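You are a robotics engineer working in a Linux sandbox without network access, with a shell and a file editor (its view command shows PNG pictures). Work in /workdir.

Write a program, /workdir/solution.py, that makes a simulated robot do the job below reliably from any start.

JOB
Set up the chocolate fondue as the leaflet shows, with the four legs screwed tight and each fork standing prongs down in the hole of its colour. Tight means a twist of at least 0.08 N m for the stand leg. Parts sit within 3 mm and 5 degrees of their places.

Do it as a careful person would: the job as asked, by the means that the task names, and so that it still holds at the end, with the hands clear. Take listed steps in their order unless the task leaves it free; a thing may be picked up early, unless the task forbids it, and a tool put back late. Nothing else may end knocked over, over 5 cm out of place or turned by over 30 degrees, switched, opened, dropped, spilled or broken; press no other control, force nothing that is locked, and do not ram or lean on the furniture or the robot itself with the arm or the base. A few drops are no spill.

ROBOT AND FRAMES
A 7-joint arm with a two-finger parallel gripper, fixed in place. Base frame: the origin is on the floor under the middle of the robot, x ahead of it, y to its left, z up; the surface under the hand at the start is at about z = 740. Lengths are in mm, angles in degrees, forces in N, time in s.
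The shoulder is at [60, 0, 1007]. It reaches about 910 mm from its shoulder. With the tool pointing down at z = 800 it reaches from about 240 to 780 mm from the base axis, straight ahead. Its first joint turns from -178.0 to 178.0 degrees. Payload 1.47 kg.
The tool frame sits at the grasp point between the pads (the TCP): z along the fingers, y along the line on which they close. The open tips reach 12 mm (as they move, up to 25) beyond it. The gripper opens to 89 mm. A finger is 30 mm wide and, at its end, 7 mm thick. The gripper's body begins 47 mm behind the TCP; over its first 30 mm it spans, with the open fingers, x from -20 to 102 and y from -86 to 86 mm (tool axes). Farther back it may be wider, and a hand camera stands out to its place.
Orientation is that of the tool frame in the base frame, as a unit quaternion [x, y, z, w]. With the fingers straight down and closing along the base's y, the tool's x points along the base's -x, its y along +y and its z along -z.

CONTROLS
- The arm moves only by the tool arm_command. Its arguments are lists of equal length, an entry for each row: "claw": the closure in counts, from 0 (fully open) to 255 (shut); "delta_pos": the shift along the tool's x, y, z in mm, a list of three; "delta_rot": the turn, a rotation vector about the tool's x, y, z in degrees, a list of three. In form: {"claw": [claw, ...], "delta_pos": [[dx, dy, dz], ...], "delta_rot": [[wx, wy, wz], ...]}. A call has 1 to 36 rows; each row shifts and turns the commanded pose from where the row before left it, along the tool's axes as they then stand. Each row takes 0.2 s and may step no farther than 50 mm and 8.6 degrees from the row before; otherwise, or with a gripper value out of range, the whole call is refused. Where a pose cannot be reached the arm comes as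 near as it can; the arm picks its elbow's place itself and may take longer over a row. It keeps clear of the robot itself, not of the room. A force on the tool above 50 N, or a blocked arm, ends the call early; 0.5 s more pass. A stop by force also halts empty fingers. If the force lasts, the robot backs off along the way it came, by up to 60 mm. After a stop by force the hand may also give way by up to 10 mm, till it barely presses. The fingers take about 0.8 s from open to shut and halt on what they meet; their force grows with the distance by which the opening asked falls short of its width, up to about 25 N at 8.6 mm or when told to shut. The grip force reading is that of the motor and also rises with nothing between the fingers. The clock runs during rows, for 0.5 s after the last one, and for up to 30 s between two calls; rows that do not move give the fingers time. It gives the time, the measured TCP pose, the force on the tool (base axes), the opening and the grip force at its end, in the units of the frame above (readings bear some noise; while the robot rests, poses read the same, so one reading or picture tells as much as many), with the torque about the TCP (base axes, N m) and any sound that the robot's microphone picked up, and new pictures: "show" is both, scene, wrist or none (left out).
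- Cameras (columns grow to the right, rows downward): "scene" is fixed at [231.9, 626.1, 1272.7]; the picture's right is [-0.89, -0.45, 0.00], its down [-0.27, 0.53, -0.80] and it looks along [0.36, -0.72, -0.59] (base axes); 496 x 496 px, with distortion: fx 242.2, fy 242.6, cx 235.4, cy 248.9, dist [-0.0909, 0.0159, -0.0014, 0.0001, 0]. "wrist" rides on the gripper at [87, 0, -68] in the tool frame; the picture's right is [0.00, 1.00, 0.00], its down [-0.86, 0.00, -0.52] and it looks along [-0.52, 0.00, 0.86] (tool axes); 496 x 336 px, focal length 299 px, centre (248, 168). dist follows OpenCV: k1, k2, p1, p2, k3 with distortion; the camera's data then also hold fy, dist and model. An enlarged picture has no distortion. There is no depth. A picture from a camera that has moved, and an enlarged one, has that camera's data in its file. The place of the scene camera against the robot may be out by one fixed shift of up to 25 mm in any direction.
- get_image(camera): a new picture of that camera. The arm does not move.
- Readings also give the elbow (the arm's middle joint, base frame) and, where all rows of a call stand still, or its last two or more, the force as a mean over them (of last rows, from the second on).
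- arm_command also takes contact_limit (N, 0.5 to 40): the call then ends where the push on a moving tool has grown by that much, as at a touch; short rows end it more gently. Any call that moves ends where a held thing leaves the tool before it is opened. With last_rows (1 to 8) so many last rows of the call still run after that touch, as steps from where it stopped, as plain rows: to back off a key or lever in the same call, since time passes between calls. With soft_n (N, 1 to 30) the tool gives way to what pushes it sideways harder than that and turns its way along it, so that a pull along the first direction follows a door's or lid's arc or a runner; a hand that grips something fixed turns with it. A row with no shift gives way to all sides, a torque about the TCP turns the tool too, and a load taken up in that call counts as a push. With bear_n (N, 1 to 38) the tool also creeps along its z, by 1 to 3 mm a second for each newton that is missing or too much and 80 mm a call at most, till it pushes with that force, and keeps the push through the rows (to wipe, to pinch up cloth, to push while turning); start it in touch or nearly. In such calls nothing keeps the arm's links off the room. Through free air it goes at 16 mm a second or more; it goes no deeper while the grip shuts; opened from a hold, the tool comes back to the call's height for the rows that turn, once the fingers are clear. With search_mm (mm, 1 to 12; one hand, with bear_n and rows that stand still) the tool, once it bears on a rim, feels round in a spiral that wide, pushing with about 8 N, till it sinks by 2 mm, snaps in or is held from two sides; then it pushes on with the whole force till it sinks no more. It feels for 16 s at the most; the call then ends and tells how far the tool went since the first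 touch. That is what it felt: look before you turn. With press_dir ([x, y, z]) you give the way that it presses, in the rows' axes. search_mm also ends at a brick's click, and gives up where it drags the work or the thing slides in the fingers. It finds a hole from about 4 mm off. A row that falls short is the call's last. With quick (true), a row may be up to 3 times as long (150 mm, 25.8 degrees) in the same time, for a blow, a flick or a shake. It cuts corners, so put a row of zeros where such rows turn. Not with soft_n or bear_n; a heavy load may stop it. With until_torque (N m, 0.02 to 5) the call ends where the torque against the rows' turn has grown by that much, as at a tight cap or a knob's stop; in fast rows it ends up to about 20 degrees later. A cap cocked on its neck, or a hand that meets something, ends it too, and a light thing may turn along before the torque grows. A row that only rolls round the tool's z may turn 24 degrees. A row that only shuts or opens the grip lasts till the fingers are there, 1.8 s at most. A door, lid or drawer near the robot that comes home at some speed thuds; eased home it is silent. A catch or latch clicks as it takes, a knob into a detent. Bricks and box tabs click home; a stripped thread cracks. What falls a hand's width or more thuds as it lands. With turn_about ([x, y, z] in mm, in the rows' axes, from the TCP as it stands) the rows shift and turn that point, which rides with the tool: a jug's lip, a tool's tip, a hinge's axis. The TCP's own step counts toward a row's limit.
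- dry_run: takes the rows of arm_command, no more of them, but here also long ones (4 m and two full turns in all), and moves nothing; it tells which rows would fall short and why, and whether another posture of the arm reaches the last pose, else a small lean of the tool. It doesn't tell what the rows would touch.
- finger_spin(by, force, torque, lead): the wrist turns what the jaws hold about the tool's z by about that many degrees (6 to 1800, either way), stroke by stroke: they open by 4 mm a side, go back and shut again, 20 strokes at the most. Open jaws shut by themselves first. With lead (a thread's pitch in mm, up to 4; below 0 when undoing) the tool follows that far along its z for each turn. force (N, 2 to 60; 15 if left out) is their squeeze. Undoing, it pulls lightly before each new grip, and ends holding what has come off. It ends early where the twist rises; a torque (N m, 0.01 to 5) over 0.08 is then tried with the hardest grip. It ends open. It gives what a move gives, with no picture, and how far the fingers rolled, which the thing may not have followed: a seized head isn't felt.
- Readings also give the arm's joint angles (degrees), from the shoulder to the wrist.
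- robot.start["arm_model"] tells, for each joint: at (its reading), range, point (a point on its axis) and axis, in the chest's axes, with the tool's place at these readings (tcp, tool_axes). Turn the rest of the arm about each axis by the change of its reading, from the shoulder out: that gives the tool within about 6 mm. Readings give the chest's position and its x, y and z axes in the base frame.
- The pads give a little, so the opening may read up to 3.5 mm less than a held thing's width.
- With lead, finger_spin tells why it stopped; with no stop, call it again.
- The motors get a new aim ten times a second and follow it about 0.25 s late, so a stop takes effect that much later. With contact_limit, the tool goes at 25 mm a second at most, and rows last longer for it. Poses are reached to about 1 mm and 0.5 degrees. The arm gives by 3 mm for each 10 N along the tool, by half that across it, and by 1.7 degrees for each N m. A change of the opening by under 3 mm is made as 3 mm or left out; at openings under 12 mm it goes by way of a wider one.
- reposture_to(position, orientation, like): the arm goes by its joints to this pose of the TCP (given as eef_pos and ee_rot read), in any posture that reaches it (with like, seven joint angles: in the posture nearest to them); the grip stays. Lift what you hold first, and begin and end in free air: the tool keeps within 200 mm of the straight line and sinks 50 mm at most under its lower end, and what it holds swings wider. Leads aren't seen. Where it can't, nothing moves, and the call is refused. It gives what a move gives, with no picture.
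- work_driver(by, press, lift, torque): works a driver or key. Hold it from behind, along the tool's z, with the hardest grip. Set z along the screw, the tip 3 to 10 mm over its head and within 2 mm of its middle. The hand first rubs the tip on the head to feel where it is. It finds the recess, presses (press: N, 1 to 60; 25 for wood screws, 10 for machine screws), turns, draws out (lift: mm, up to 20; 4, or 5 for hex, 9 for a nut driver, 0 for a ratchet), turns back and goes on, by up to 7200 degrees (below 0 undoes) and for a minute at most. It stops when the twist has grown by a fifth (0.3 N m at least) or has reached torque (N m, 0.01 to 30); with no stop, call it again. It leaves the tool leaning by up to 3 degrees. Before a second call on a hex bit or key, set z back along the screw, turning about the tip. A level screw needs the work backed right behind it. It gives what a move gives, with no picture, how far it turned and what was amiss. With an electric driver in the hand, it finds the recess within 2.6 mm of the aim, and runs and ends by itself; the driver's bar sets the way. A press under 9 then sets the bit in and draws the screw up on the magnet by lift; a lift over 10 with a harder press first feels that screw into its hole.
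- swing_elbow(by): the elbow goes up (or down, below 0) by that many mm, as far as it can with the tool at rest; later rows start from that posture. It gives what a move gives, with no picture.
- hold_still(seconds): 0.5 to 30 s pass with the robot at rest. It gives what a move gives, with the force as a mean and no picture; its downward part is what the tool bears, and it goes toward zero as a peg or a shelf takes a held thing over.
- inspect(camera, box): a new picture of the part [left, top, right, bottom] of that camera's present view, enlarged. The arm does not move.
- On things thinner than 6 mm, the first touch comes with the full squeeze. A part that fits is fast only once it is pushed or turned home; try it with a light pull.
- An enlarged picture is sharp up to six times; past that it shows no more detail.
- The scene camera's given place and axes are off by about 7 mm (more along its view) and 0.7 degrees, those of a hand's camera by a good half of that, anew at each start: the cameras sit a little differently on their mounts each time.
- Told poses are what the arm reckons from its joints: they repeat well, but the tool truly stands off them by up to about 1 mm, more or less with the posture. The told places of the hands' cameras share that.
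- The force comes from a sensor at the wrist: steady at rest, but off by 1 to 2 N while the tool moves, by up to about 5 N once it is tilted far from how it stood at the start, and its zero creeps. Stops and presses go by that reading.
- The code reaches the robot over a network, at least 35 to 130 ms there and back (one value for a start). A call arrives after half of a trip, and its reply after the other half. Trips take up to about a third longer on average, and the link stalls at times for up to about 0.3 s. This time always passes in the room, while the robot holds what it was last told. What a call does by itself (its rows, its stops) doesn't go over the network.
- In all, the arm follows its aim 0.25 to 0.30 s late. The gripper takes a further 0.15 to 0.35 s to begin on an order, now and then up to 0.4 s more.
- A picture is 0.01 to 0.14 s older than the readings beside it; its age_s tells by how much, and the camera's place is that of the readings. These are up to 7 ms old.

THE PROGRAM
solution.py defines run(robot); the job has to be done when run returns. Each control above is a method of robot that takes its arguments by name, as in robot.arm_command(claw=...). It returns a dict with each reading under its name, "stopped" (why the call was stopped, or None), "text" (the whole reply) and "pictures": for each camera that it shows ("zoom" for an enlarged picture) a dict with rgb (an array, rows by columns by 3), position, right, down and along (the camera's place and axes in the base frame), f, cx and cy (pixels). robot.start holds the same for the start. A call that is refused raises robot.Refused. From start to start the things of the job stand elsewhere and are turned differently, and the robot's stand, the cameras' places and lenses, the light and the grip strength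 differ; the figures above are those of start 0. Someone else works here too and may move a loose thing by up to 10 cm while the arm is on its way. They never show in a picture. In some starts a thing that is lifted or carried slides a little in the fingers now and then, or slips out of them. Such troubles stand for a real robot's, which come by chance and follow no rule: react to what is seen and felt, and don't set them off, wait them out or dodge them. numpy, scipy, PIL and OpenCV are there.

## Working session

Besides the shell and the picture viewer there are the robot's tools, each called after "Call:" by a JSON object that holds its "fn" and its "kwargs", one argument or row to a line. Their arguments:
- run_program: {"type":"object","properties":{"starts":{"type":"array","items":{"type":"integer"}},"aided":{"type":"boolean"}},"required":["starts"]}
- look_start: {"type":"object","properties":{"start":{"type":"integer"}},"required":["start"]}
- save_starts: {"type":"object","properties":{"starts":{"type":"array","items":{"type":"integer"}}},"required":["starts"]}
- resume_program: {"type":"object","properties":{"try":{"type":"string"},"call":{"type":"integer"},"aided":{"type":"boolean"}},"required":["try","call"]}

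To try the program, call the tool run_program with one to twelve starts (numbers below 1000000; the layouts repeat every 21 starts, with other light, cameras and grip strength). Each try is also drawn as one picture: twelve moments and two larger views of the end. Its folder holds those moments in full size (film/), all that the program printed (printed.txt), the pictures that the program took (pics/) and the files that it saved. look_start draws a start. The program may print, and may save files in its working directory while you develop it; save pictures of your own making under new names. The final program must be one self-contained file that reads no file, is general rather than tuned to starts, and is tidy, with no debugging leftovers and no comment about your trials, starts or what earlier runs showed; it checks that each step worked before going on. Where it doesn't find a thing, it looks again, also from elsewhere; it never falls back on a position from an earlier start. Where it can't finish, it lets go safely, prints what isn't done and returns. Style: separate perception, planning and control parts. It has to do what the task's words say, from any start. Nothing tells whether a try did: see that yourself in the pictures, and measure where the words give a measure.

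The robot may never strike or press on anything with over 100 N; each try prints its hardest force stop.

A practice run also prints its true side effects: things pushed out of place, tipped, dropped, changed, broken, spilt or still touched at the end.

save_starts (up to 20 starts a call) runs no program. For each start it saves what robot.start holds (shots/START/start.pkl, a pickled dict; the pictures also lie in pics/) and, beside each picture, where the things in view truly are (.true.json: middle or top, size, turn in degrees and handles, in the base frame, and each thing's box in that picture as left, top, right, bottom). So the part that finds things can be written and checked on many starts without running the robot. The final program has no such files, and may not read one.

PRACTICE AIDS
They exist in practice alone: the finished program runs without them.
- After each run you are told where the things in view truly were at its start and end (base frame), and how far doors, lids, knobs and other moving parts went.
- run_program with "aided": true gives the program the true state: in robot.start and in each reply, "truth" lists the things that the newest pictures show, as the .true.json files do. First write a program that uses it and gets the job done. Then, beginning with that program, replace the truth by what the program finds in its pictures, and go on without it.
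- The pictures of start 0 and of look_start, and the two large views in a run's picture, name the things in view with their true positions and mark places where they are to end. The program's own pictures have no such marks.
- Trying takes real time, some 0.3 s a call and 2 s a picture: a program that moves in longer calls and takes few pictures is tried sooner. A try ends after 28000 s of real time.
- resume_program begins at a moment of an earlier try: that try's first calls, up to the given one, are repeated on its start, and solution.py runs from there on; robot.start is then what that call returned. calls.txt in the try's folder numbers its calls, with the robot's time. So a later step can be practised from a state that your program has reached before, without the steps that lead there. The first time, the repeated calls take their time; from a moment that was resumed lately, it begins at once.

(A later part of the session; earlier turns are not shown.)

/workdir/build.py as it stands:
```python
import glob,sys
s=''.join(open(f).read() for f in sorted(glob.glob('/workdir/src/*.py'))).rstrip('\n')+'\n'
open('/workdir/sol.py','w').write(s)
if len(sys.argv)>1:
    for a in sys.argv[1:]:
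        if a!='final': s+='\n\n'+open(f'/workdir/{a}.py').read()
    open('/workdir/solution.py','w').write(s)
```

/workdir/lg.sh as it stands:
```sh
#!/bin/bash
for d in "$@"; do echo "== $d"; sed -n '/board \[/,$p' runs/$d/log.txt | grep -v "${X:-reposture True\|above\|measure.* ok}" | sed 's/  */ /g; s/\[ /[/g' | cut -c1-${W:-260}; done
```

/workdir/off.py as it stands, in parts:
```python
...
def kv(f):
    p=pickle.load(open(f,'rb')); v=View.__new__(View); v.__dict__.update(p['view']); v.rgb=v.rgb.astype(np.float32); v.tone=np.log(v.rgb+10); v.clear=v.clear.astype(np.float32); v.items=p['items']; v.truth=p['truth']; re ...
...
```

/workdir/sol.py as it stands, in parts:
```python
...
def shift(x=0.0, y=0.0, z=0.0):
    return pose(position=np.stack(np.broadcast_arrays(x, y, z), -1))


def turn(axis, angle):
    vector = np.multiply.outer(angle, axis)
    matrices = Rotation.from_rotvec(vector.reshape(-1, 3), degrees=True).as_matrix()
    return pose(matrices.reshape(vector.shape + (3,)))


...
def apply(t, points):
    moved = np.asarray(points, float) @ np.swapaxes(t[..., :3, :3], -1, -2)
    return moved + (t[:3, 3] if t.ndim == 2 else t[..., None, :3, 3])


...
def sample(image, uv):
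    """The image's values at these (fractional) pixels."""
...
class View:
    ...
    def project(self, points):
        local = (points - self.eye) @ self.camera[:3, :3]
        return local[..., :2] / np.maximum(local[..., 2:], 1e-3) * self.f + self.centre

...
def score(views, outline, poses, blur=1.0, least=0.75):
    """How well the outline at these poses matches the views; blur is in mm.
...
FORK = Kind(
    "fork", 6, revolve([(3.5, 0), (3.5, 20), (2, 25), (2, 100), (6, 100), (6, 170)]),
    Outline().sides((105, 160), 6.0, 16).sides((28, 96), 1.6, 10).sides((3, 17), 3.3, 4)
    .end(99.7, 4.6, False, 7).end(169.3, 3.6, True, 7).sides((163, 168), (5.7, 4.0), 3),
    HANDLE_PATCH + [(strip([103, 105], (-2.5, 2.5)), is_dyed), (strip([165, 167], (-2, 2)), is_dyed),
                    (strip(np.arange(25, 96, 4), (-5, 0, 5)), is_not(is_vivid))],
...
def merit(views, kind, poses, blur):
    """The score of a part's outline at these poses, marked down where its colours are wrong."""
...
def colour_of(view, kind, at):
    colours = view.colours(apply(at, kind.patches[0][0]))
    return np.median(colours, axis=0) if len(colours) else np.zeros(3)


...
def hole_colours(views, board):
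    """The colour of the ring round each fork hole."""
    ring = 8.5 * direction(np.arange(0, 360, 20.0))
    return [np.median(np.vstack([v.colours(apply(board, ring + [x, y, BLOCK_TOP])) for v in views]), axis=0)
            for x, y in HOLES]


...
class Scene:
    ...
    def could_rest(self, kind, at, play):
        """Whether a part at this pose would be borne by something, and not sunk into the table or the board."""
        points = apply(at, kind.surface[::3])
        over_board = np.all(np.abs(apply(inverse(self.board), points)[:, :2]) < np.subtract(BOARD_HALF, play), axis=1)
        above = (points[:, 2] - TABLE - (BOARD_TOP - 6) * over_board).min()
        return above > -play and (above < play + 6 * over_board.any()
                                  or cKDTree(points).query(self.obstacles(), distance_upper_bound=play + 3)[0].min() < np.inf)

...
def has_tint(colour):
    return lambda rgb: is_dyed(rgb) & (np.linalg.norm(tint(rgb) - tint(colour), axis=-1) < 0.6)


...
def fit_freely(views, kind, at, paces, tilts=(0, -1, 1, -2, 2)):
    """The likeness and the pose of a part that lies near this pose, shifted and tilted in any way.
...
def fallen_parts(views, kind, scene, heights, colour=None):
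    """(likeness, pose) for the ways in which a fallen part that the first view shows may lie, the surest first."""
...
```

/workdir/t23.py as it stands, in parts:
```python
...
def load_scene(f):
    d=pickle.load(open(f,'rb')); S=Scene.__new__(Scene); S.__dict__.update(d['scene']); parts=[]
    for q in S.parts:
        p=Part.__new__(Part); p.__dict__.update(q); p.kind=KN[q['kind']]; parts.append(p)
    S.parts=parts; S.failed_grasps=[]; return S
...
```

View /workdir/v/a.png

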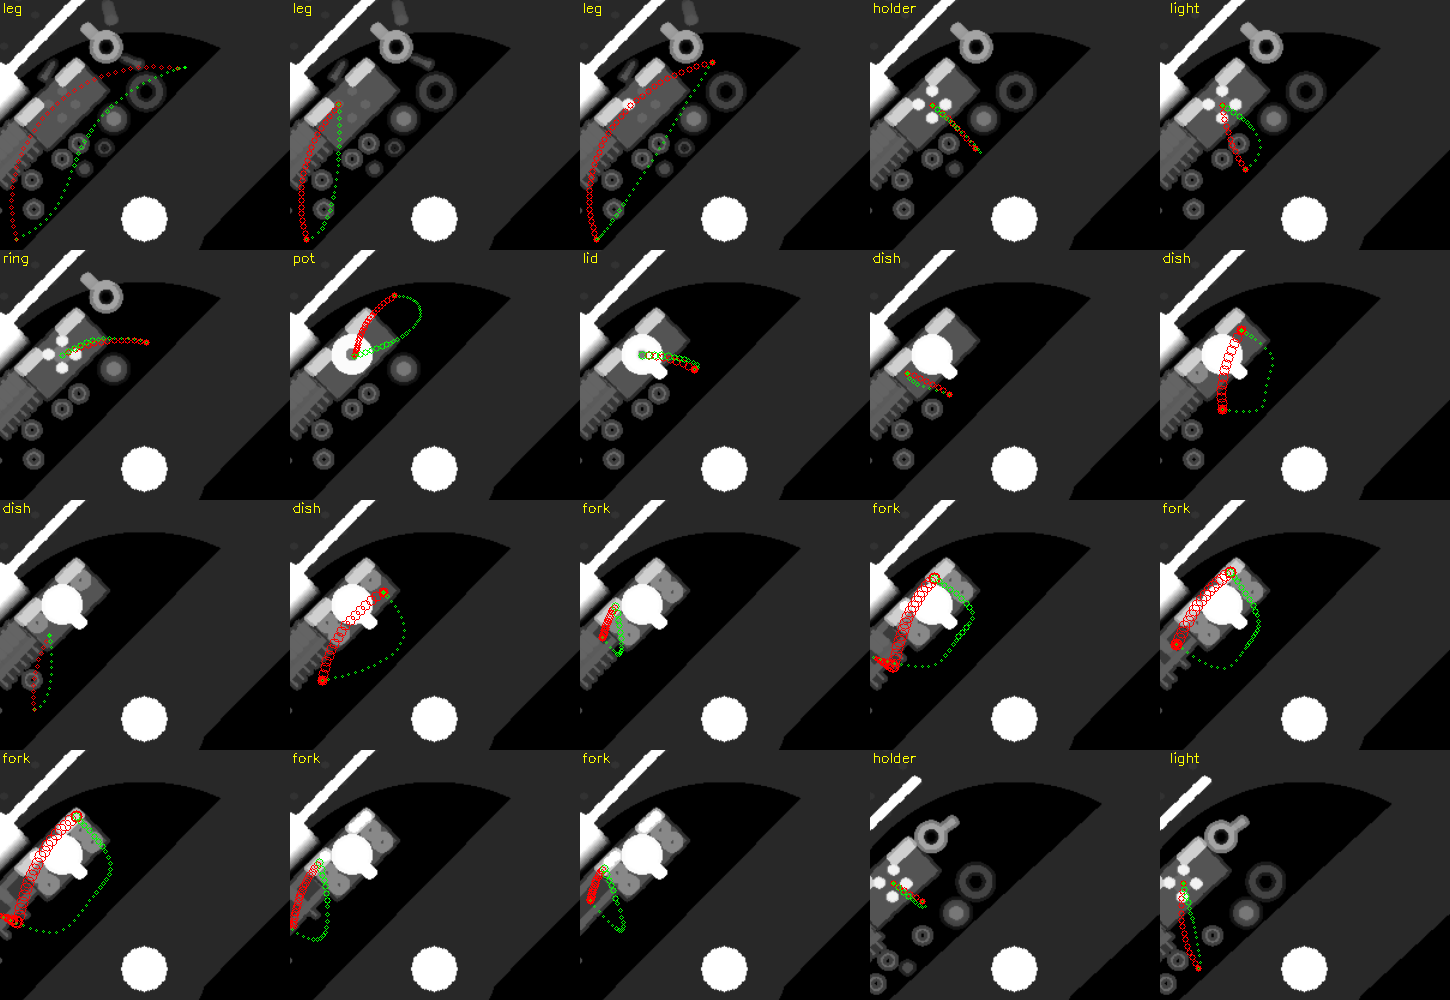

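```bash
cd /workdir && python3 build.py dev e9 && python3 -c "import solution" && rm -f log.txt
```

```text
Traceback (most recent call last):
  File "<string>", line 1, in <module>
    import solution
  File "/workdir/solution.py", line 2818, in <module>
    RNG = np.random.default_rng(number())
                                ~~~~~~^^
  File "/workdir/solution.py", line 2810, in number
    def number(): return int(os.getcwd().split('start')[-1].split('_')[0])
                         ~~~^^^^^^^^^^^^^^^^^^^^^^^^^^^^^^^^^^^^^^^^^^^^^^
ValueError: invalid literal for int() with base 10: '/workdir'
```

Call:
{"fn": "run_program", "kwargs": {
  "starts": [138,139,140],
  "aided": true
}}

```text
start 138: the program ran to its end; ended at 227 s after 134 calls; force stops 0; side effects: none; picture: runs/023_start138/film.png
truly, at the start (base frame, mm): fondue board middle [635.0, -20.0, 782.0], turned -90.0 degrees; tea light holder middle [461.0, 57.0, 748.0], turned 140.0 degrees; tea light middle [472.0, -23.0, 749.0], turned -58.0 degrees; pot ring middle [423.0, -309.0, 747.0], turned -69.0 degrees; fondue pot middle [666.0, -297.0, 771.0], turned 2.0 degrees; fondue pot lid middle [421.0, -130.0, 760.0], turned 74.0 degrees; dipping dish middle [390.0, 171.0, 756.0], turned -82.0 degrees; dipping dish middle [488.0, 214.0, 756.0], turned -180.0 degrees; dipping dish middle [498.0, 323.0, 756.0], turned 167.0 degrees; dipping dish middle [445.0, 419.0, 756.0], turned -172.0 degrees; fondue fork middle [641.0, 298.0, 764.0], turned -85.0 degrees; fondue fork middle [632.0, 411.0, 764.0], turned -85.0 degrees; fondue fork middle [648.0, 222.0, 764.0], turned -85.0 degrees; fondue fork middle [638.0, 336.0, 764.0], turned -85.0 degrees; fondue fork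 middle [645.0, 260.0, 764.0], turned -85.0 degrees; fondue fork middle [635.0, 373.0, 764.0], turned -85.0 degrees
truly, at the end (base frame, mm): fondue board middle [635.0, -20.0, 782.0], turned -90.0 degrees; tea light holder middle [598.0, -1.0, 774.0], turned 126.0 degrees; tea light middle [472.0, -23.0, 749.0], turned -58.0 degrees; pot ring middle [423.0, -309.0, 747.0], turned -69.0 degrees; fondue pot middle [666.0, -297.0, 771.0], turned 2.0 degrees; fondue pot lid middle [421.0, -130.0, 760.0], turned 74.0 degrees; dipping dish middle [390.0, 171.0, 756.0], turned -82.0 degrees; dipping dish middle [488.0, 214.0, 756.0], turned -180.0 degrees; dipping dish middle [498.0, 323.0, 756.0], turned 167.0 degrees; dipping dish middle [445.0, 419.0, 756.0], turned -172.0 degrees; fondue fork middle [641.0, 298.0, 764.0], turned -85.0 degrees; fondue fork middle [632.0, 411.0, 764.0], turned -85.0 degrees; fondue fork middle [648.0, 222.0, 764.0], turned -85.0 degrees; fondue fork middle [638.0, 336.0, 764.0], turned -85.0 degrees; fondue fork middle [645.0, 260.0, 764.0], turned -85.0 degrees; fondue fork middle [635.0, 373.0, 764.0], turned -85.0 degrees

start 139: the program ran to its end; ended at 2090 s after 909 calls; force stops 0; side effects: none; picture: runs/023_start139/film.png
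truly, at the start (base frame, mm): fondue board middle [653.0, -2.0, 782.0], turned -91.0 degrees; tea light holder middle [496.0, 18.0, 748.0], turned -155.0 degrees; tea light middle [453.0, 246.0, 749.0], turned 8.0 degrees; pot ring middle [511.0, -290.0, 747.0], turned -85.0 degrees; fondue pot middle [665.0, -318.0, 771.0], turned 0.0 degrees; fondue pot lid middle [466.0, -147.0, 760.0], turned -178.0 degrees; dipping dish middle [387.0, 148.0, 756.0], turned -36.0 degrees; dipping dish middle [378.0, 273.0, 756.0], turned -32.0 degrees; dipping dish middle [503.0, 94.0, 756.0], turned 2.0 degrees; dipping dish middle [438.0, 374.0, 756.0], turned 57.0 degrees; fondue fork middle [645.0, 297.0, 764.0], turned -91.0 degrees; fondue fork middle [647.0, 411.0, 764.0], turned -91.0 degrees; fondue fork middle [644.0, 221.0, 764.0], turned -91.0 degrees; fondue fork middle [646.0, 335.0, 764.0], turned -91.0 degrees; fondue fork middle [644.0, 259.0, 764.0], turned -91.0 degrees; fondue fork middle [646.0, 373.0, 764.0], turned -91.0 degrees
truly, at the end (base frame, mm): fondue board middle [653.0, -2.0, 782.0], turned -91.0 degrees; tea light holder middle [496.0, 18.0, 748.0], turned -155.0 degrees; tea light middle [453.0, 246.0, 749.0], turned 8.0 degrees; pot ring middle [511.0, -290.0, 747.0], turned -85.0 degrees; fondue pot middle [348.0, -350.0, 771.0], turned 4.0 degrees; fondue pot lid middle [457.0, -161.0, 760.0], turned -176.0 degrees; dipping dish middle [387.0, 148.0, 756.0], turned -36.0 degrees; dipping dish middle [378.0, 273.0, 756.0], turned -32.0 degrees; dipping dish middle [498.0, 96.0, 756.0], turned 5.0 degrees; dipping dish middle [438.0, 374.0, 756.0], turned 57.0 degrees; fondue fork middle [645.0, 297.0, 764.0], turned -91.0 degrees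; fondue fork middle [647.0, 411.0, 764.0], turned -91.0 degrees; fondue fork middle [749.0, -40.0, 746.0], turned 179.0 degrees; fondue fork middle [646.0, 335.0, 764.0], turned -91.0 degrees; fondue fork middle [644.0, 259.0, 764.0], turned -91.0 degrees; fondue fork middle [646.0, 373.0, 764.0], turned -91.0 degrees

start 140: the program ran to its end; ended at 235 s after 129 calls; force stops 0; side effects: none; picture: runs/023_start140/film.png
truly, at the start (base frame, mm): fondue board middle [428.0, 470.0, 782.0], turned -45.0 degrees; tea light holder middle [215.0, 363.0, 748.0], turned 124.0 degrees; tea light middle [306.0, 336.0, 749.0], turned -25.0 degrees; pot ring middle [526.0, 181.0, 747.0], turned -55.0 degrees; fondue pot middle [647.0, 293.0, 771.0], turned 45.0 degrees; fondue pot lid middle [369.0, 249.0, 760.0], turned -133.0 degrees; dipping dish middle [240.0, 280.0, 756.0], turned -145.0 degrees; dipping dish middle [153.0, 521.0, 756.0], turned 45.0 degrees; dipping dish middle [180.0, 441.0, 756.0], turned 144.0 degrees; dipping dish middle [27.0, 514.0, 756.0], turned -120.0 degrees; fondue fork middle [207.0, 659.0, 764.0], turned -44.0 degrees; fondue fork middle [125.0, 738.0, 764.0], turned -44.0 degrees; fondue fork middle [262.0, 606.0, 764.0], turned -44.0 degrees; fondue fork middle [180.0, 685.0, 764.0], turned -44.0 degrees; fondue fork middle [235.0, 632.0, 764.0], turned -44.0 degrees; fondue fork middle [153.0, 711.0, 764.0], turned -44.0 degrees
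truly, at the end (base frame, mm): fondue board middle [428.0, 470.0, 782.0], turned -45.0 degrees; tea light holder middle [215.0, 363.0, 748.0], turned 124.0 degrees; tea light middle [306.0, 336.0, 749.0], turned -25.0 degrees; pot ring middle [526.0, 181.0, 747.0], turned -55.0 degrees; fondue pot middle [647.0, 293.0, 771.0], turned 45.0 degrees; fondue pot lid middle [398.0, 431.0, 787.0], turned -115.0 degrees; dipping dish middle [240.0, 280.0, 756.0], turned -145.0 degrees; dipping dish middle [153.0, 521.0, 756.0], turned 45.0 degrees; dipping dish middle [180.0, 441.0, 756.0], turned 144.0 degrees; dipping dish middle [27.0, 514.0, 756.0], turned -120.0 degrees; fondue fork middle [207.0, 659.0, 764.0], turned -44.0 degrees; fondue fork middle [125.0, 738.0, 764.0], turned -44.0 degrees; fondue fork middle [262.0, 606.0, 764.0], turned -44.0 degrees; fondue fork middle [180.0, 685.0, 764.0], turned -44.0 degrees; fondue fork middle [235.0, 632.0, 764.0], turned -44.0 degrees; fondue fork middle [153.0, 711.0, 764.0], turned -44.0 degrees
```

```bash
cd /workdir; grep -A14 CRASH runs/023_start138/log.txt | tail -14; grep -A14 CRASH runs/023_start140/log.txt | tail -8; W=230 ./lg.sh 023_start139 | grep -v "gripped\|track\|STATE search" | head -70
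```

```text
    self.eyes.review(part)
    ~~~~~~~~~~~~~~~~^^^^^^
  File "solution.py", line 2309, in review
    and self.measure(other, 5) is None]
        ~~~~~~~~~~~~^^^^^^^^^^
  File "solution.py", line 2771, in g
    if after: after(r, *a, **k)
              ~~~~~^^^^^^^^^^^^
  File "solution.py", line 2779, in _m
    log('measure', part.kind.name, 'NO' if r is None else 'ok', '%.2f L%.2f' % (score([v], part.kind.outline_at(at), at, .6), likeness([v], part.kind, at)), 'B' * (part.floor > TABLE), apply(at, part.kind.middle), 'moved', (at - part.at)[:3, 3], '%.1f' % yawd(at, part.at), keep(v, 'loc', [(part.kind.name, at)]))
                                                                                                                                                             ~~~~^~~~~~~~~~~~~~~~~~~~~~
TypeError: can't multiply sequence by non-int of type 'numpy.bool'

 134  226.3 END {} 19 cpu 64
    if after: after(r, *a, **k)
              ~~~~~^^^^^^^^^^^^
  File "solution.py", line 2779, in _m
    log('measure', part.kind.name, 'NO' if r is None else 'ok', '%.2f L%.2f' % (score([v], part.kind.outline_at(at), at, .6), likeness([v], part.kind, at)), 'B' * (part.floor > TABLE), apply(at, part.kind.middle), 'moved', (at - part.at)[:3, 3], '%.1f' % yawd(at, part.at), keep(v, 'loc', [(part.kind.name, at)]))
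                                                                                                                                                             ~~~~^~~~~~~~~~~~~~~~~~~~~~
TypeError: can't multiply sequence by non-int of type 'numpy.bool'

 129  234.4 END {} 19 cpu 73
== 023_start139
 65 134.0 board [654.2 -1.8 738.8 0. 0. -0.6] mount [1.3 -0.3 6.8 0.4 -0.2 -0.2] []
 68 139.8 plan fork c76 w12 h125 ln-6 sk0 cam+1 tilt96 END [23. 39. -4. 83. 0. 53. 21.] cpu 57
 89 174.6 DROP fork row 15/21 from [692.3 105.9 912.6] low 88 tilt0 12 (array([56.7, -145.9, 6. ]), 'tilt', 90, [738.0, 754.0]) w0.0
 89 174.6 TROUBLE forced drop | ['dry', 'install', 'seat', 'insert', 'bring', 'follow'] [715.8 92.4 962.3] w0.0
 110 201.0 searchviews ['v009', 'v010', 'v011', 'v012']
 110 201.0 on_seat fork [0.3 0.4 5. ] [-0.9 -0.2 -0. ] 0.07 ['v013', 'v014', 'v015', 'v016'] 
 110 201.0 on_seat fork [-0.1 -0.1 -6. ] [-5.9 -0.5 0. ] 0.10 ['v017', 'v018', 'v019', 'v020'] 
 110 201.0 on_seat fork [0.3 0. -3.3] [6.1 -0.7 -0. ] 0.12 ['v021', 'v022', 'v023', 'v024'] 
 110 201.0 on_seat fork [-0.6 0.4 -6.9] [-3.3 1.2 -0. ] 0.11 ['v025', 'v026', 'v027', 'v028'] 
 110 201.0 on_seat fork [-0.1 0.1 -5.1] [-5.8 0.4 -0. ] 0.05 ['v029', 'v030', 'v031', 'v032'] 
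 110 201.0 on_seat fork [0.2 -0.3 -7.6] [-1.3 -5.4 0.1] 0.05 ['v033', 'v034', 'v035', 'v036'] 
 136 243.9 on_seat fork [-0.1 -0.3 -4.9] [-4.8 -3.1 0.1] 0.28 ['v045', 'v046', 'v047', 'v048', 'v049', 'v050', 'v051', 'v052'] 
 136 243.9 on_seat fork [-0.7 0. 5.8] [0.3 -4.1 -0. ] 0.06 ['v053', 'v054', 'v055', 'v056', 'v057', 'v058', 'v059', 'v060'] 
 136 243.9 on_seat fork [0.4 0.1 -4.7] [4.2 -2.6 -0.1] 0.30 ['v061', 'v062', 'v063', 'v064', 'v065', 'v066', 'v067', 'v068'] 
 136 243.9 on_seat fork [-0.2 -0.3 3. ] [3.8 -4. -0.1] 0.29 ['v069', 'v070', 'v071', 'v072', 'v073', 'v074', 'v075', 'v076'] 
 136 243.9 on_seat fork [-0.4 -0.6 1.4] [1.9 -3.4 -0.1] 0.42 ['v077', 'v078', 'v079', 'v080', 'v081', 'v082', 'v083', 'v084'] 
 136 243.9 on_seat fork [-0.3 -0.8 -0.9] [-3.4 -2.6 0.1] 0.24 ['v085', 'v086', 'v087', 'v088', 'v089', 'v090', 'v091', 'v092'] 
 160 306.9 on_seat fork [0.1 0. -3.6] [-5.4 -1.5 0.1] 0.10 ['v101', 'v102', 'v103', 'v104', 'v105', 'v106', 'v107', 'v108'] 
 160 306.9 on_seat fork [-0.1 -0. 6.8] [5. 6.1 0.3] 0.12 ['v109', 'v110', 'v111', 'v112', 'v113', 'v114', 'v115', 'v116'] 
 160 306.9 on_seat fork [-0.3 0.5 -6. ] [-4.3 6. -0.2] 0.21 ['v117', 'v118', 'v119', 'v120', 'v121', 'v122', 'v123', 'v124'] 
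 160 306.9 on_seat fork [0.1 0.2 -3.4] [-3.5 6.3 -0.2] 0.39 ['v125', 'v126', 'v127', 'v128', 'v129', 'v130', 'v131', 'v132'] 
 160 306.9 on_seat fork [0.2 -0.3 -6.2] [3.5 5.7 0.2] 0.16 ['v133', 'v134', 'v135', 'v136', 'v137', 'v138', 'v139', 'v140'] 
 160 306.9 on_seat fork [0. -0.1 5.4] [-5.9 -4. 0.2] 0.11 ['v141', 'v142', 'v143', 'v144', 'v145', 'v146', 'v147', 'v148'] 
 184 368.8 on_seat fork [-0.1 -0.1 -6.5] [3.7 -6.4 -0.2] 0.17 ['v157', 'v158', 'v159', 'v160', 'v161', 'v162', 'v163', 'v164'] 
 184 368.8 on_seat fork [0.1 0.1 -7.6] [-5.3 5.6 -0.3] 0.15 ['v165', 'v166', 'v167', 'v168', 'v169', 'v170', 'v171', 'v172'] 
 184 368.8 on_seat fork [-0.1 0.1 5.2] [2. 6.6 0.1] 0.18 ['v173', 'v174', 'v175', 'v176', 'v177', 'v178', 'v179', 'v180'] 
 184 368.8 on_seat fork [0.2 0.1 -4.9] [-0.9 -5.5 0. ] 0.08 ['v181', 'v182', 'v183', 'v184', 'v185', 'v186', 'v187', 'v188'] 
 184 368.8 on_seat fork [0.2 -0. -3.5] [3.4 -6.4 -0.2] 0.06 ['v189', 'v190', 'v191', 'v192', 'v193', 'v194', 'v195', 'v196'] 
 184 368.8 on_seat fork [0.1 0.1 -6.7] [4.8 -6. -0.3] 0.16 ['v197', 'v198', 'v199', 'v200', 'v201', 'v202', 'v203', 'v204'] 
 196 415.6 examined fork 0.01 [711.2 88.9 849.5] tilt17 B ['v205', 'v206', 'v207', 'v208'] 
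 196 415.6 SEARCHED fork [727.1 81.5 837.8] NOTHING cpu 182
 196 415.6 FOUND fork NOTHING
 197 417.1 STATE ==== inner left fork
 222 451.4 on_seat fork [0.1 -0.1 -0.9] [-3.2 -2.2 0.1] 0.24 ['v217', 'v218', 'v219', 'v220', 'v221', 'v222', 'v223', 'v224'] 
 222 451.4 on_seat fork [-0.8 0. 5.7] [0.5 -4.2 -0. ] 0.31 ['v225', 'v226', 'v227', 'v228', 'v229', 'v230', 'v231', 'v232'] 
 222 451.4 on_seat fork [0.5 -0.8 -4. ] [3.3 -2.9 -0.1] 0.26 ['v233', 'v234', 'v235', 'v236', 'v237', 'v238', 'v239', 'v240'] 
 222 451.4 on_seat fork [0.1 -0.4 2.2] [3.8 -4. -0.1] 0.27 ['v241', 'v242', 'v243', 'v244', 'v245', 'v246', 'v247', 'v248'] 
 222 451.4 on_seat fork [-0.6 -0.1 4.3] [2. -3.6 -0.1] 0.35 ['v249', 'v250', 'v251', 'v252', 'v253', 'v254', 'v255', 'v256'] 
 222 451.4 on_seat fork [0.1 0. 6.8] [-2.5 -5.4 0.1] 0.30 ['v257', 'v258', 'v259', 'v260', 'v261', 'v262', 'v263', 'v264'] 
 246 514.2 on_seat fork [0.2 0.1 -4.2] [-5.1 -1.6 0.1] 0.10 ['v273', 'v274', 'v275', 'v276', 'v277', 'v278', 'v279', 'v280'] 
 246 514.2 on_seat fork [-0.1 0.1 6.2] [5.2 6.1 0.3] 0.13 ['v281', 'v282', 'v283', 'v284', 'v285', 'v286', 'v287', 'v288'] 
 246 514.2 on_seat fork [0.1 0.1 -7.6] [-4.5 6.2 -0.2] 0.18 ['v289', 'v290', 'v291', 'v292', 'v293', 'v294', 'v295', 'v296'] 
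 246 514.2 on_seat fork [0.2 0.1 -5.2] [-3.4 6.2 -0.2] 0.37 ['v297', 'v298', 'v299', 'v300', 'v301', 'v302', 'v303', 'v304'] 
 246 514.2 on_seat fork [0.2 -0.1 -6.4] [3.7 5.6 0.2] 0.15 ['v305', 'v306', 'v307', 'v308', 'v309', 'v310', 'v311', 'v312'] 
 246 514.2 on_seat fork [-0. -0. 4.7] [-5.8 -4.1 0.2] 0.11 ['v313', 'v314', 'v315', 'v316', 'v317', 'v318', 'v319', 'v320'] 
 270 575.9 on_seat fork [0. -0. -6.4] [3.6 -6.7 -0.2] 0.23 ['v329', 'v330', 'v331', 'v332', 'v333', 'v334', 'v335', 'v336'] 
 270 575.9 on_seat fork [0. 0.1 -3.7] [-5.1 5.9 -0.2] 0.14 ['v337', 'v338', 'v339', 'v340', 'v341', 'v342', 'v343', 'v344'] 
 270 575.9 on_seat fork [0. 0.1 6.2] [2.1 6.6 0.1] 0.18 ['v345', 'v346', 'v347', 'v348', 'v349', 'v350', 'v351', 'v352'] 
 270 575.9 on_seat fork [-0. -0.2 -3.6] [-1.7 -6. 0.1] 0.08 ['v353', 'v354', 'v355', 'v356', 'v357', 'v358', 'v359', 'v360'] 
 270 575.9 on_seat fork [-0.1 0. -3.4] [3.3 -6.4 -0.2] 0.07 ['v361', 'v362', 'v363', 'v364', 'v365', 'v366', 'v367', 'v368'] 
 270 575.9 on_seat fork [0.2 -0.2 -6.4] [4.4 -6.6 -0.2] 0.15 ['v369', 'v370', 'v371', 'v372', 'v373', 'v374', 'v375', 'v376'] 
 282 622.7 examined fork 0.01 [713.2 86. 850.6] tilt11 B ['v377', 'v378', 'v379', 'v380'] 
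 282 622.7 SEARCHED fork None NOTHING cpu 311
 302 655.0 DROP pot row 12/33 from [611.9 -7.1 808.5] low 37 tilt0 0 (array([-18.9, 57.1, 53. ]), 'tilt', 0, [762.0, 824.0]) w7.1
 302 655.0 TROUBLE forced drop | ['fill', 'choose', 'put_aside', 'put_down', 'put_down', 'bring', 'follow'] [539. 108.8 839.7] w7.1
 308 663.4 in_hand w7.1 [-0.4 -0.2 17.9] [0.2 -0.6 0. ] 0.03 0.65 v384 T[ue pot [-4.4 -1. 0.1] y5.0 t0]
 314 671.0 lowered 0.6 touch [-29. 2. -13. 142. 1. 35. -25.]
 345 713.5 on_seat fork [0.2 -0.1 0.6] [-3. -2.9 0.1] 0.29 ['v394', 'v395', 'v396', 'v397', 'v398', 'v399', 'v400', 'v401'] 
 345 713.5 on_seat fork [-0.2 -0.1 3.8] [0.5 -4.4 -0. ] 0.25 ['v402', 'v403', 'v404', 'v405', 'v406', 'v407', 'v408', 'v409'] 
 345 713.5 on_seat fork [0.6 -0.1 -0.6] [2.2 -3.5 -0. ] 0.26 ['v410', 'v411', 'v412', 'v413', 'v414', 'v415', 'v416', 'v417'] 
 345 713.5 on_seat fork [-0.3 -0.2 2.1] [3.9 -4.1 -0.1] 0.27 ['v418', 'v419', 'v420', 'v421', 'v422', 'v423', 'v424', 'v425'] 
 345 713.5 on_seat fork [-0.6 -0.2 0.2] [1.9 -3.5 -0.1] 0.34 ['v426', 'v427', 'v428', 'v429', 'v430', 'v431', 'v432', 'v433'] 
 345 713.5 on_seat fork [-0.4 -0.2 -4.3] [-1.9 -4.4 0.1] 0.25 ['v434', 'v435', 'v436', 'v437', 'v438', 'v439', 'v440', 'v441'] 
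 357 759.7 examined fork 0.00 [720.9 76.8 852. ] tilt7 B ['v442', 'v443', 'v444', 'v445'] 
 381 793.4 on_seat fork [0.1 -0. 6.6] [-3.5 5.9 -0.2] 0.09 ['v454', 'v455', 'v456', 'v457', 'v458', 'v459', 'v460', 'v461'] 
 381 793.4 on_seat fork [-0.2 0.2 6.5] [5.2 6. 0.3] 0.12 ['v462', 'v463', 'v464', 'v465', 'v466', 'v467', 'v468', 'v469'] 
 381 793.4 on_seat fork [0.2 0.2 -7.2] [-4.5 6.1 -0.2] 0.21 ['v470', 'v471', 'v472', 'v473', 'v474', 'v475', 'v476', 'v477'] 
 381 793.4 on_seat fork [0.2 -0. -5.2] [-3.4 6.2 -0.2] 0.38 ['v478', 'v479', 'v480', 'v481', 'v482', 'v483', 'v484', 'v485'] 
 381 793.4 on_seat fork [0. -0.1 -5.6] [3.8 5.7 0.2] 0.13 ['v486', 'v487', 'v488', 'v489', 'v490', 'v491', 'v492', 'v493'] 
```

```bash
cd /workdir && cat off.py sv.py | head -60; cat t41.py; grep -n "above" runs/023_start139/log.txt | head -20 | cut -c1-100; du -sh runs
```

```text
import pickle,glob,time,os
from sol import *
np.set_printoptions(precision=2,suppress=True,linewidth=170)
DS=[f'runs/008_start{i}' for i in range(10)]+[f'runs/009_start{i}' for i in range(10,20)]
def loadv(f,mount=None):
    p=pickle.load(open(f,'rb')); return View(p,mount,pose(p['tool'][1],p['tool'][0]),p['width'])
def truth(d): return pickle.load(open(d+'/truth.pkl','rb'))
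def draw(view,items,gamma=0.7,sc=1):
    im=(255*(view.rgb/255)**gamma).astype(np.uint8)[:,:,::-1].copy()
    im[view.clear<.5]=(im[view.clear<.5]*[1,0.8,0.8]+[25,0,0]).clip(0,255)
    if sc!=1: im=cv2.resize(im,None,fx=sc,fy=sc,interpolation=cv2.INTER_CUBIC)
    for o,t in items:
        uv,n,s,seen=o.in_picture(t,view)
        for p in uv[seen]: cv2.circle(im,tuple(int(round(((x+.5)*sc-.5)*8)) for x in p),7,(0,255,0),-1,shift=3)
    return im
def tile(ims,cols,f='v/a.png'):
    h=max(i.shape[0] for i in ims);w=max(i.shape[1] for i in ims)
    M=np.zeros((-(-len(ims)//cols)*h,cols*w,3),np.uint8)
    for k,i in enumerate(ims): M[k//cols*h:k//cols*h+i.shape[0],k%cols*w:k%cols*w+i.shape[1]]=i
    cv2.imwrite(f,M)
def rims(V,c,rr,zz,n=6,thr=0.35):
    out=[]
    H=np.zeros((len(rr),len(zz)))
    for i,r in enumerate(rr):
        o=Outline().rim(0,r,48); P=c@shift(z=zz); tot=0;cnt=0
        for v in V:
            uv,nr,sc,seen=o.in_picture(P,v)
            g=np.sqrt(np.mean((sample(v.tone,uv+nr)-sample(v.tone,uv-nr))**2,-1)); tot=tot+(np.sqrt(g)*seen).sum(-1); cnt=cnt+seen.sum(-1)
        H[i]=tot/np.maximum(cnt,1)
    pk=np.argwhere((H>=cv2.dilate(H,np.ones((7,7)))))
    pk=sorted(map(tuple,pk),key=lambda p:-H[p])[:n]
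    return [(round(float(rr[i]),2),round(float(zz[j]),2),round(float(H[i,j]),2)) for i,j in pk]
KN={k.name:k for k in KINDS}
def kv(f):
    p=pickle.load(open(f,'rb')); v=View.__new__(View); v.__dict__.update(p['view']); v.rgb=v.rgb.astype(np.float32); v.tone=np.log(v.rgb+10); v.clear=v.clear.astype(np.float32); v.items=p['items']; v.truth=p['truth']; return v
def outline_of(n,t): return BOARD_MARKS if n=='board' else KN[n].outline_at(t)
from off import *
import sys
cols,sc=int(sys.argv[1]),float(sys.argv[2]); ims=[]
for f in sys.argv[3:]:
    v=kv(f); im=draw(v,[] if os.environ.get('RAW') else [(outline_of(n,t),t) for n,t in v.items],sc=sc); cv2.putText(im,os.path.basename(f)[1:-4],(2,12),0,.45,(0,255,255)); ims.append(im)
tile(ims,cols)
from cases import *
C=[c for c in cases() if c['kind'].name in sys.argv[1].split(',') or sys.argv[1]=='all' or c['id'] in sys.argv[1].split(',')]; ims=[]
for c in C:
    k=c['kind']; S=load_scene(c['state']); W=[kv(f) for f in c['wide'][:4]]; Zs=[kv(f) for f in c['zoom'][:4]]; t0=time.time(); colour=None
    if k is FORK:
        colour=S.hole_colours[{'127:89':0,'127:681':3,'130:132':0,'130:452':3,'130:794':4,'133:121':0,'133:217':3,'133:278':3,'133:489':4,'133:758':5,'133:809':5,'136:292':3,'136:471':4,'136:569':5,'136:738':1,'136:796':1}[c['id']]]
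    else:
      for v in W+Zs:
        for p in S.parts:
            if p.kind is k: v.cover(p.points)
    F=fallen_parts(W,k,S,(15,45,80,120),colour); t1=time.time()
    out=[]; mid0=Zs[0].ground(np.array([248,168.]),c['true'][2] if c['true'] is not None else 760)
    N=[i for i,(m,a) in enumerate(F) if np.linalg.norm(apply(a,k.middle)-mid0)<30]; im=draw(Zs[0],[])
    for i in N[:1]:
        m,at=F[i]; zm,p=identified(Zs,k,at,S); a=p.at; mid=apply(a,k.middle)
        out.append('#%d %.2f/%.2f z%.2f t%3d/%s low%3d fl%d %s %s'%(i,m,max([x for x,b in F if np.linalg.norm(apply(b,k.middle)-mid)>15]+[0]),zm,angle_between(a[:3,2],Z),c['tilt'],apply(a,k.surface)[:,2].min()-TABLE,p.floor-TABLE,'A'*int(p.askew),'' if c['true'] is None else (mid-c['true']).round(1)))
        im=draw(Zs[0],[(k.outline_at(a),a)])
    im=cv2.resize(im,None,fx=.6,fy=.6,interpolation=cv2.INTER_AREA); cv2.putText(im,c['id'],(2,12),0,.45,(0,255,255)); ims.append(im)
    print(c['id'],k.name[-6:],'%.0f+%.0fs'%(t1-t0,time.time()-t1),*(out or ['MISS',['%.2f'%m for m,a in F]]),flush=True)
tile(ims,5,os.environ.get('O','v/a.png'))
8:  68  139.8 above [ 650.   175.1 1153.9] v005
25: 115  215.7 above [ 689.7 -373.5 1131.9] v037
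26: 118  219.6 above [ 692.8 -127.7 1131.8] v038
27: 121  224.0 above [ 696.4  121.8 1132.4] v039
28: 124  227.9 above [ 699.2  366.9 1131.9] v040
29: 127  232.0 above [ 469.5  370.1 1131.5] v041
30: 130  235.9 above [ 467.1  124.3 1132.1] v042
31: 133  239.9 above [ 461.8 -124.9 1132.5] v043
32: 136  243.9 above [ 460.2 -370.9 1133.1] v044
39: 139  278.8 above [ 790.9 -304.6 1130.9] v093
40: 142  282.7 above [ 792.4  -59.1 1131.9] v094
41: 145  286.9 above [ 796.9  190.8 1133.2] v095
42: 148  290.9 above [ 751.7  408.1 1128.4] v096
43: 151  294.6 above [ 570.3  437.2 1132.3] v097
44: 154  298.8 above [ 568.   194.  1132.2] v098
45: 157  302.9 above [ 562.9  -56.6 1132.6] v099
46: 160  306.9 above [ 561.7 -302.  1132.2] v100
53: 163  340.5 above [ 638.7 -442.1 1133.2] v149
54: 166  344.4 above [ 643.2 -198.4 1132.6] v150
55: 169  348.8 above [ 644.5   53.2 1131.3] v151
9.7G	runs
```

```bash
cd /workdir && d=runs/023_start139; RAW=1 python3 sv.py 3 1 $d/v009* $d/v01[012]* $d/v038* $d/v094*; df -h /workdir | tail -1
```

```text
/dev/vda        252G   12G   70G  14% /
```

View /workdir/v/a.png

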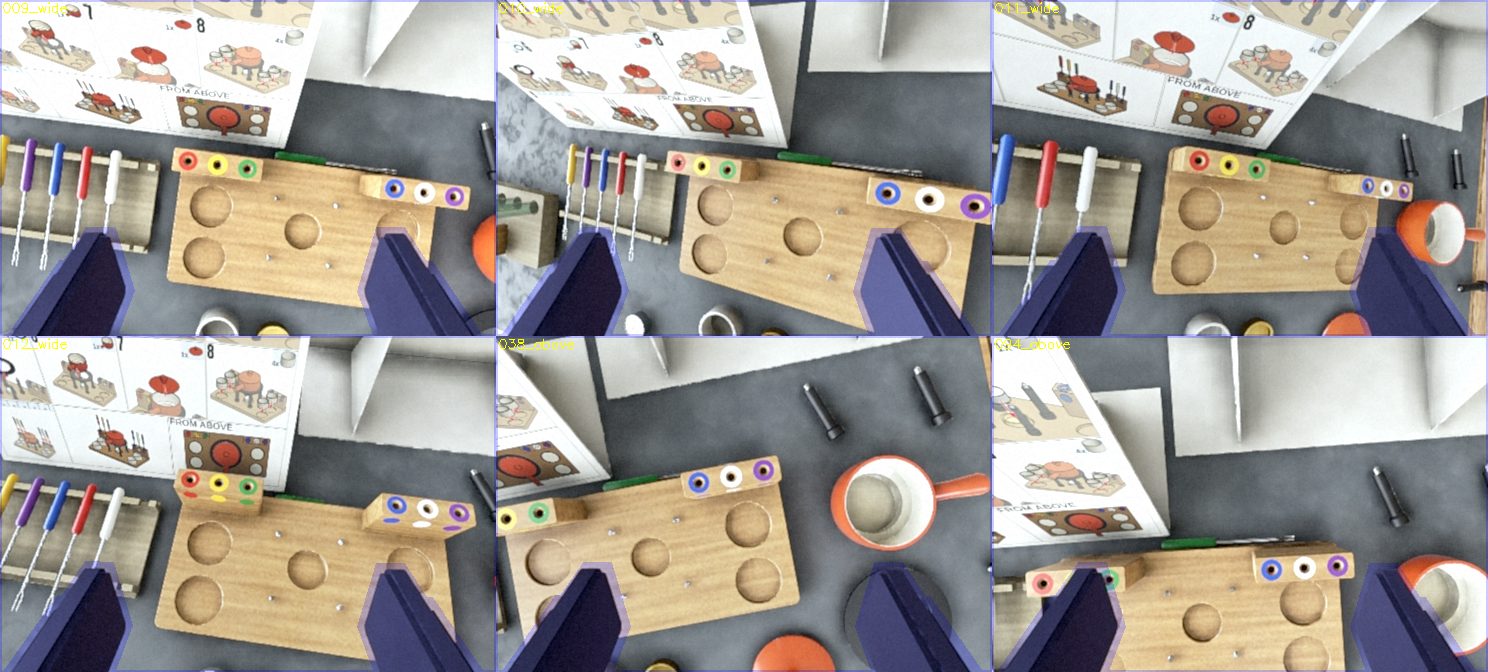

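```bash
cd /workdir && cat t23.py | head -20; cat > t45.py <<'EOF'
from off import *
from t23 import load_scene
d='runs/023_start139/'; f=sorted(glob.glob(d+'s*.state'),key=lambda s:int(s.split('/s')[-1][:-6]))[0]; print(f)
S=load_scene(f); W=[kv(glob.glob(d+'v%03d*'%i)[0]) for i in (9,10,11,12)]
c=S.hole_colours[0]; k=FORK
for m,a in fallen_parts(W,k,S,(15,),c): print('%.2f'%m,apply(a,k.middle),a[:3,2])
at=shift(749,-40,741)@turn(Z,89.4)@shift(x=-85)@turn(Y,87.8)
m,at=fit_freely(W,k,at,(1.5,.7)); print(m,apply(at,k.middle),S.could_rest(k,at,9))
for v in W: print(score([v],k.outline,at,1.2),merit([v],k,at,1.2),[test(sample(v.rgb,v.project(apply(at,p)))).mean() for p,test in k.patches],colour_of(v,k,at),c,has_tint(c)(colour_of(v,k,at)))
EOF
python3 t45.py
```

```text
from off import *
import sys
def load_scene(f):
    d=pickle.load(open(f,'rb')); S=Scene.__new__(Scene); S.__dict__.update(d['scene']); parts=[]
    for q in S.parts:
        p=Part.__new__(Part); p.__dict__.update(q); p.kind=KN[q['kind']]; parts.append(p)
    S.parts=parts; S.failed_grasps=[]; return S
if __name__=='__main__':
  for f in sys.argv[1:]:
    S=load_scene(f)
    for p in S.parts:
        if p.kind in (FORK,LEG): print(p.kind.name,p.middle,'%.0f'%heading(p.at[:3,2]),p.colour,p.placed)
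runs/023_start139/s95.state
0.12 [722.27 177.57 836.2 ] [-0.03 -0.9  -0.43]
0.10 [751.69  60.47 735.13] [ 0.02 -0.98  0.18]
0.105280046492297 [750.41 -39.43 744.52] True
0.4022449807373377 0.11508263337591529 [np.float64(1.0), np.float64(1.0), np.float64(0.75), np.float64(0.6666666666666666)] [17.44 53.25 12.61] [ 61.18 183.72  88.82] True
0.5181277595936903 0.1185486452065533 [np.float64(0.96875), np.float64(1.0), np.float64(0.5), np.float64(0.7777777777777778)] [15.6  55.9  18.07] [ 61.18 183.72  88.82] True
0.23153759463150006 0.06629585062889157 [np.float64(1.0), np.float64(1.0), np.float64(1.0), np.float64(0.6666666666666666)] [17.88 52.29 17.25] [ 61.18 183.72  88.82] True
0.33907734571457154 0.07844572297823 [np.float64(1.0), np.float64(1.0), np.float64(1.0), np.float64(0.24074074074074073)] [99.15 91.09 46.9 ] [ 61.18 183.72  88.82] False
```

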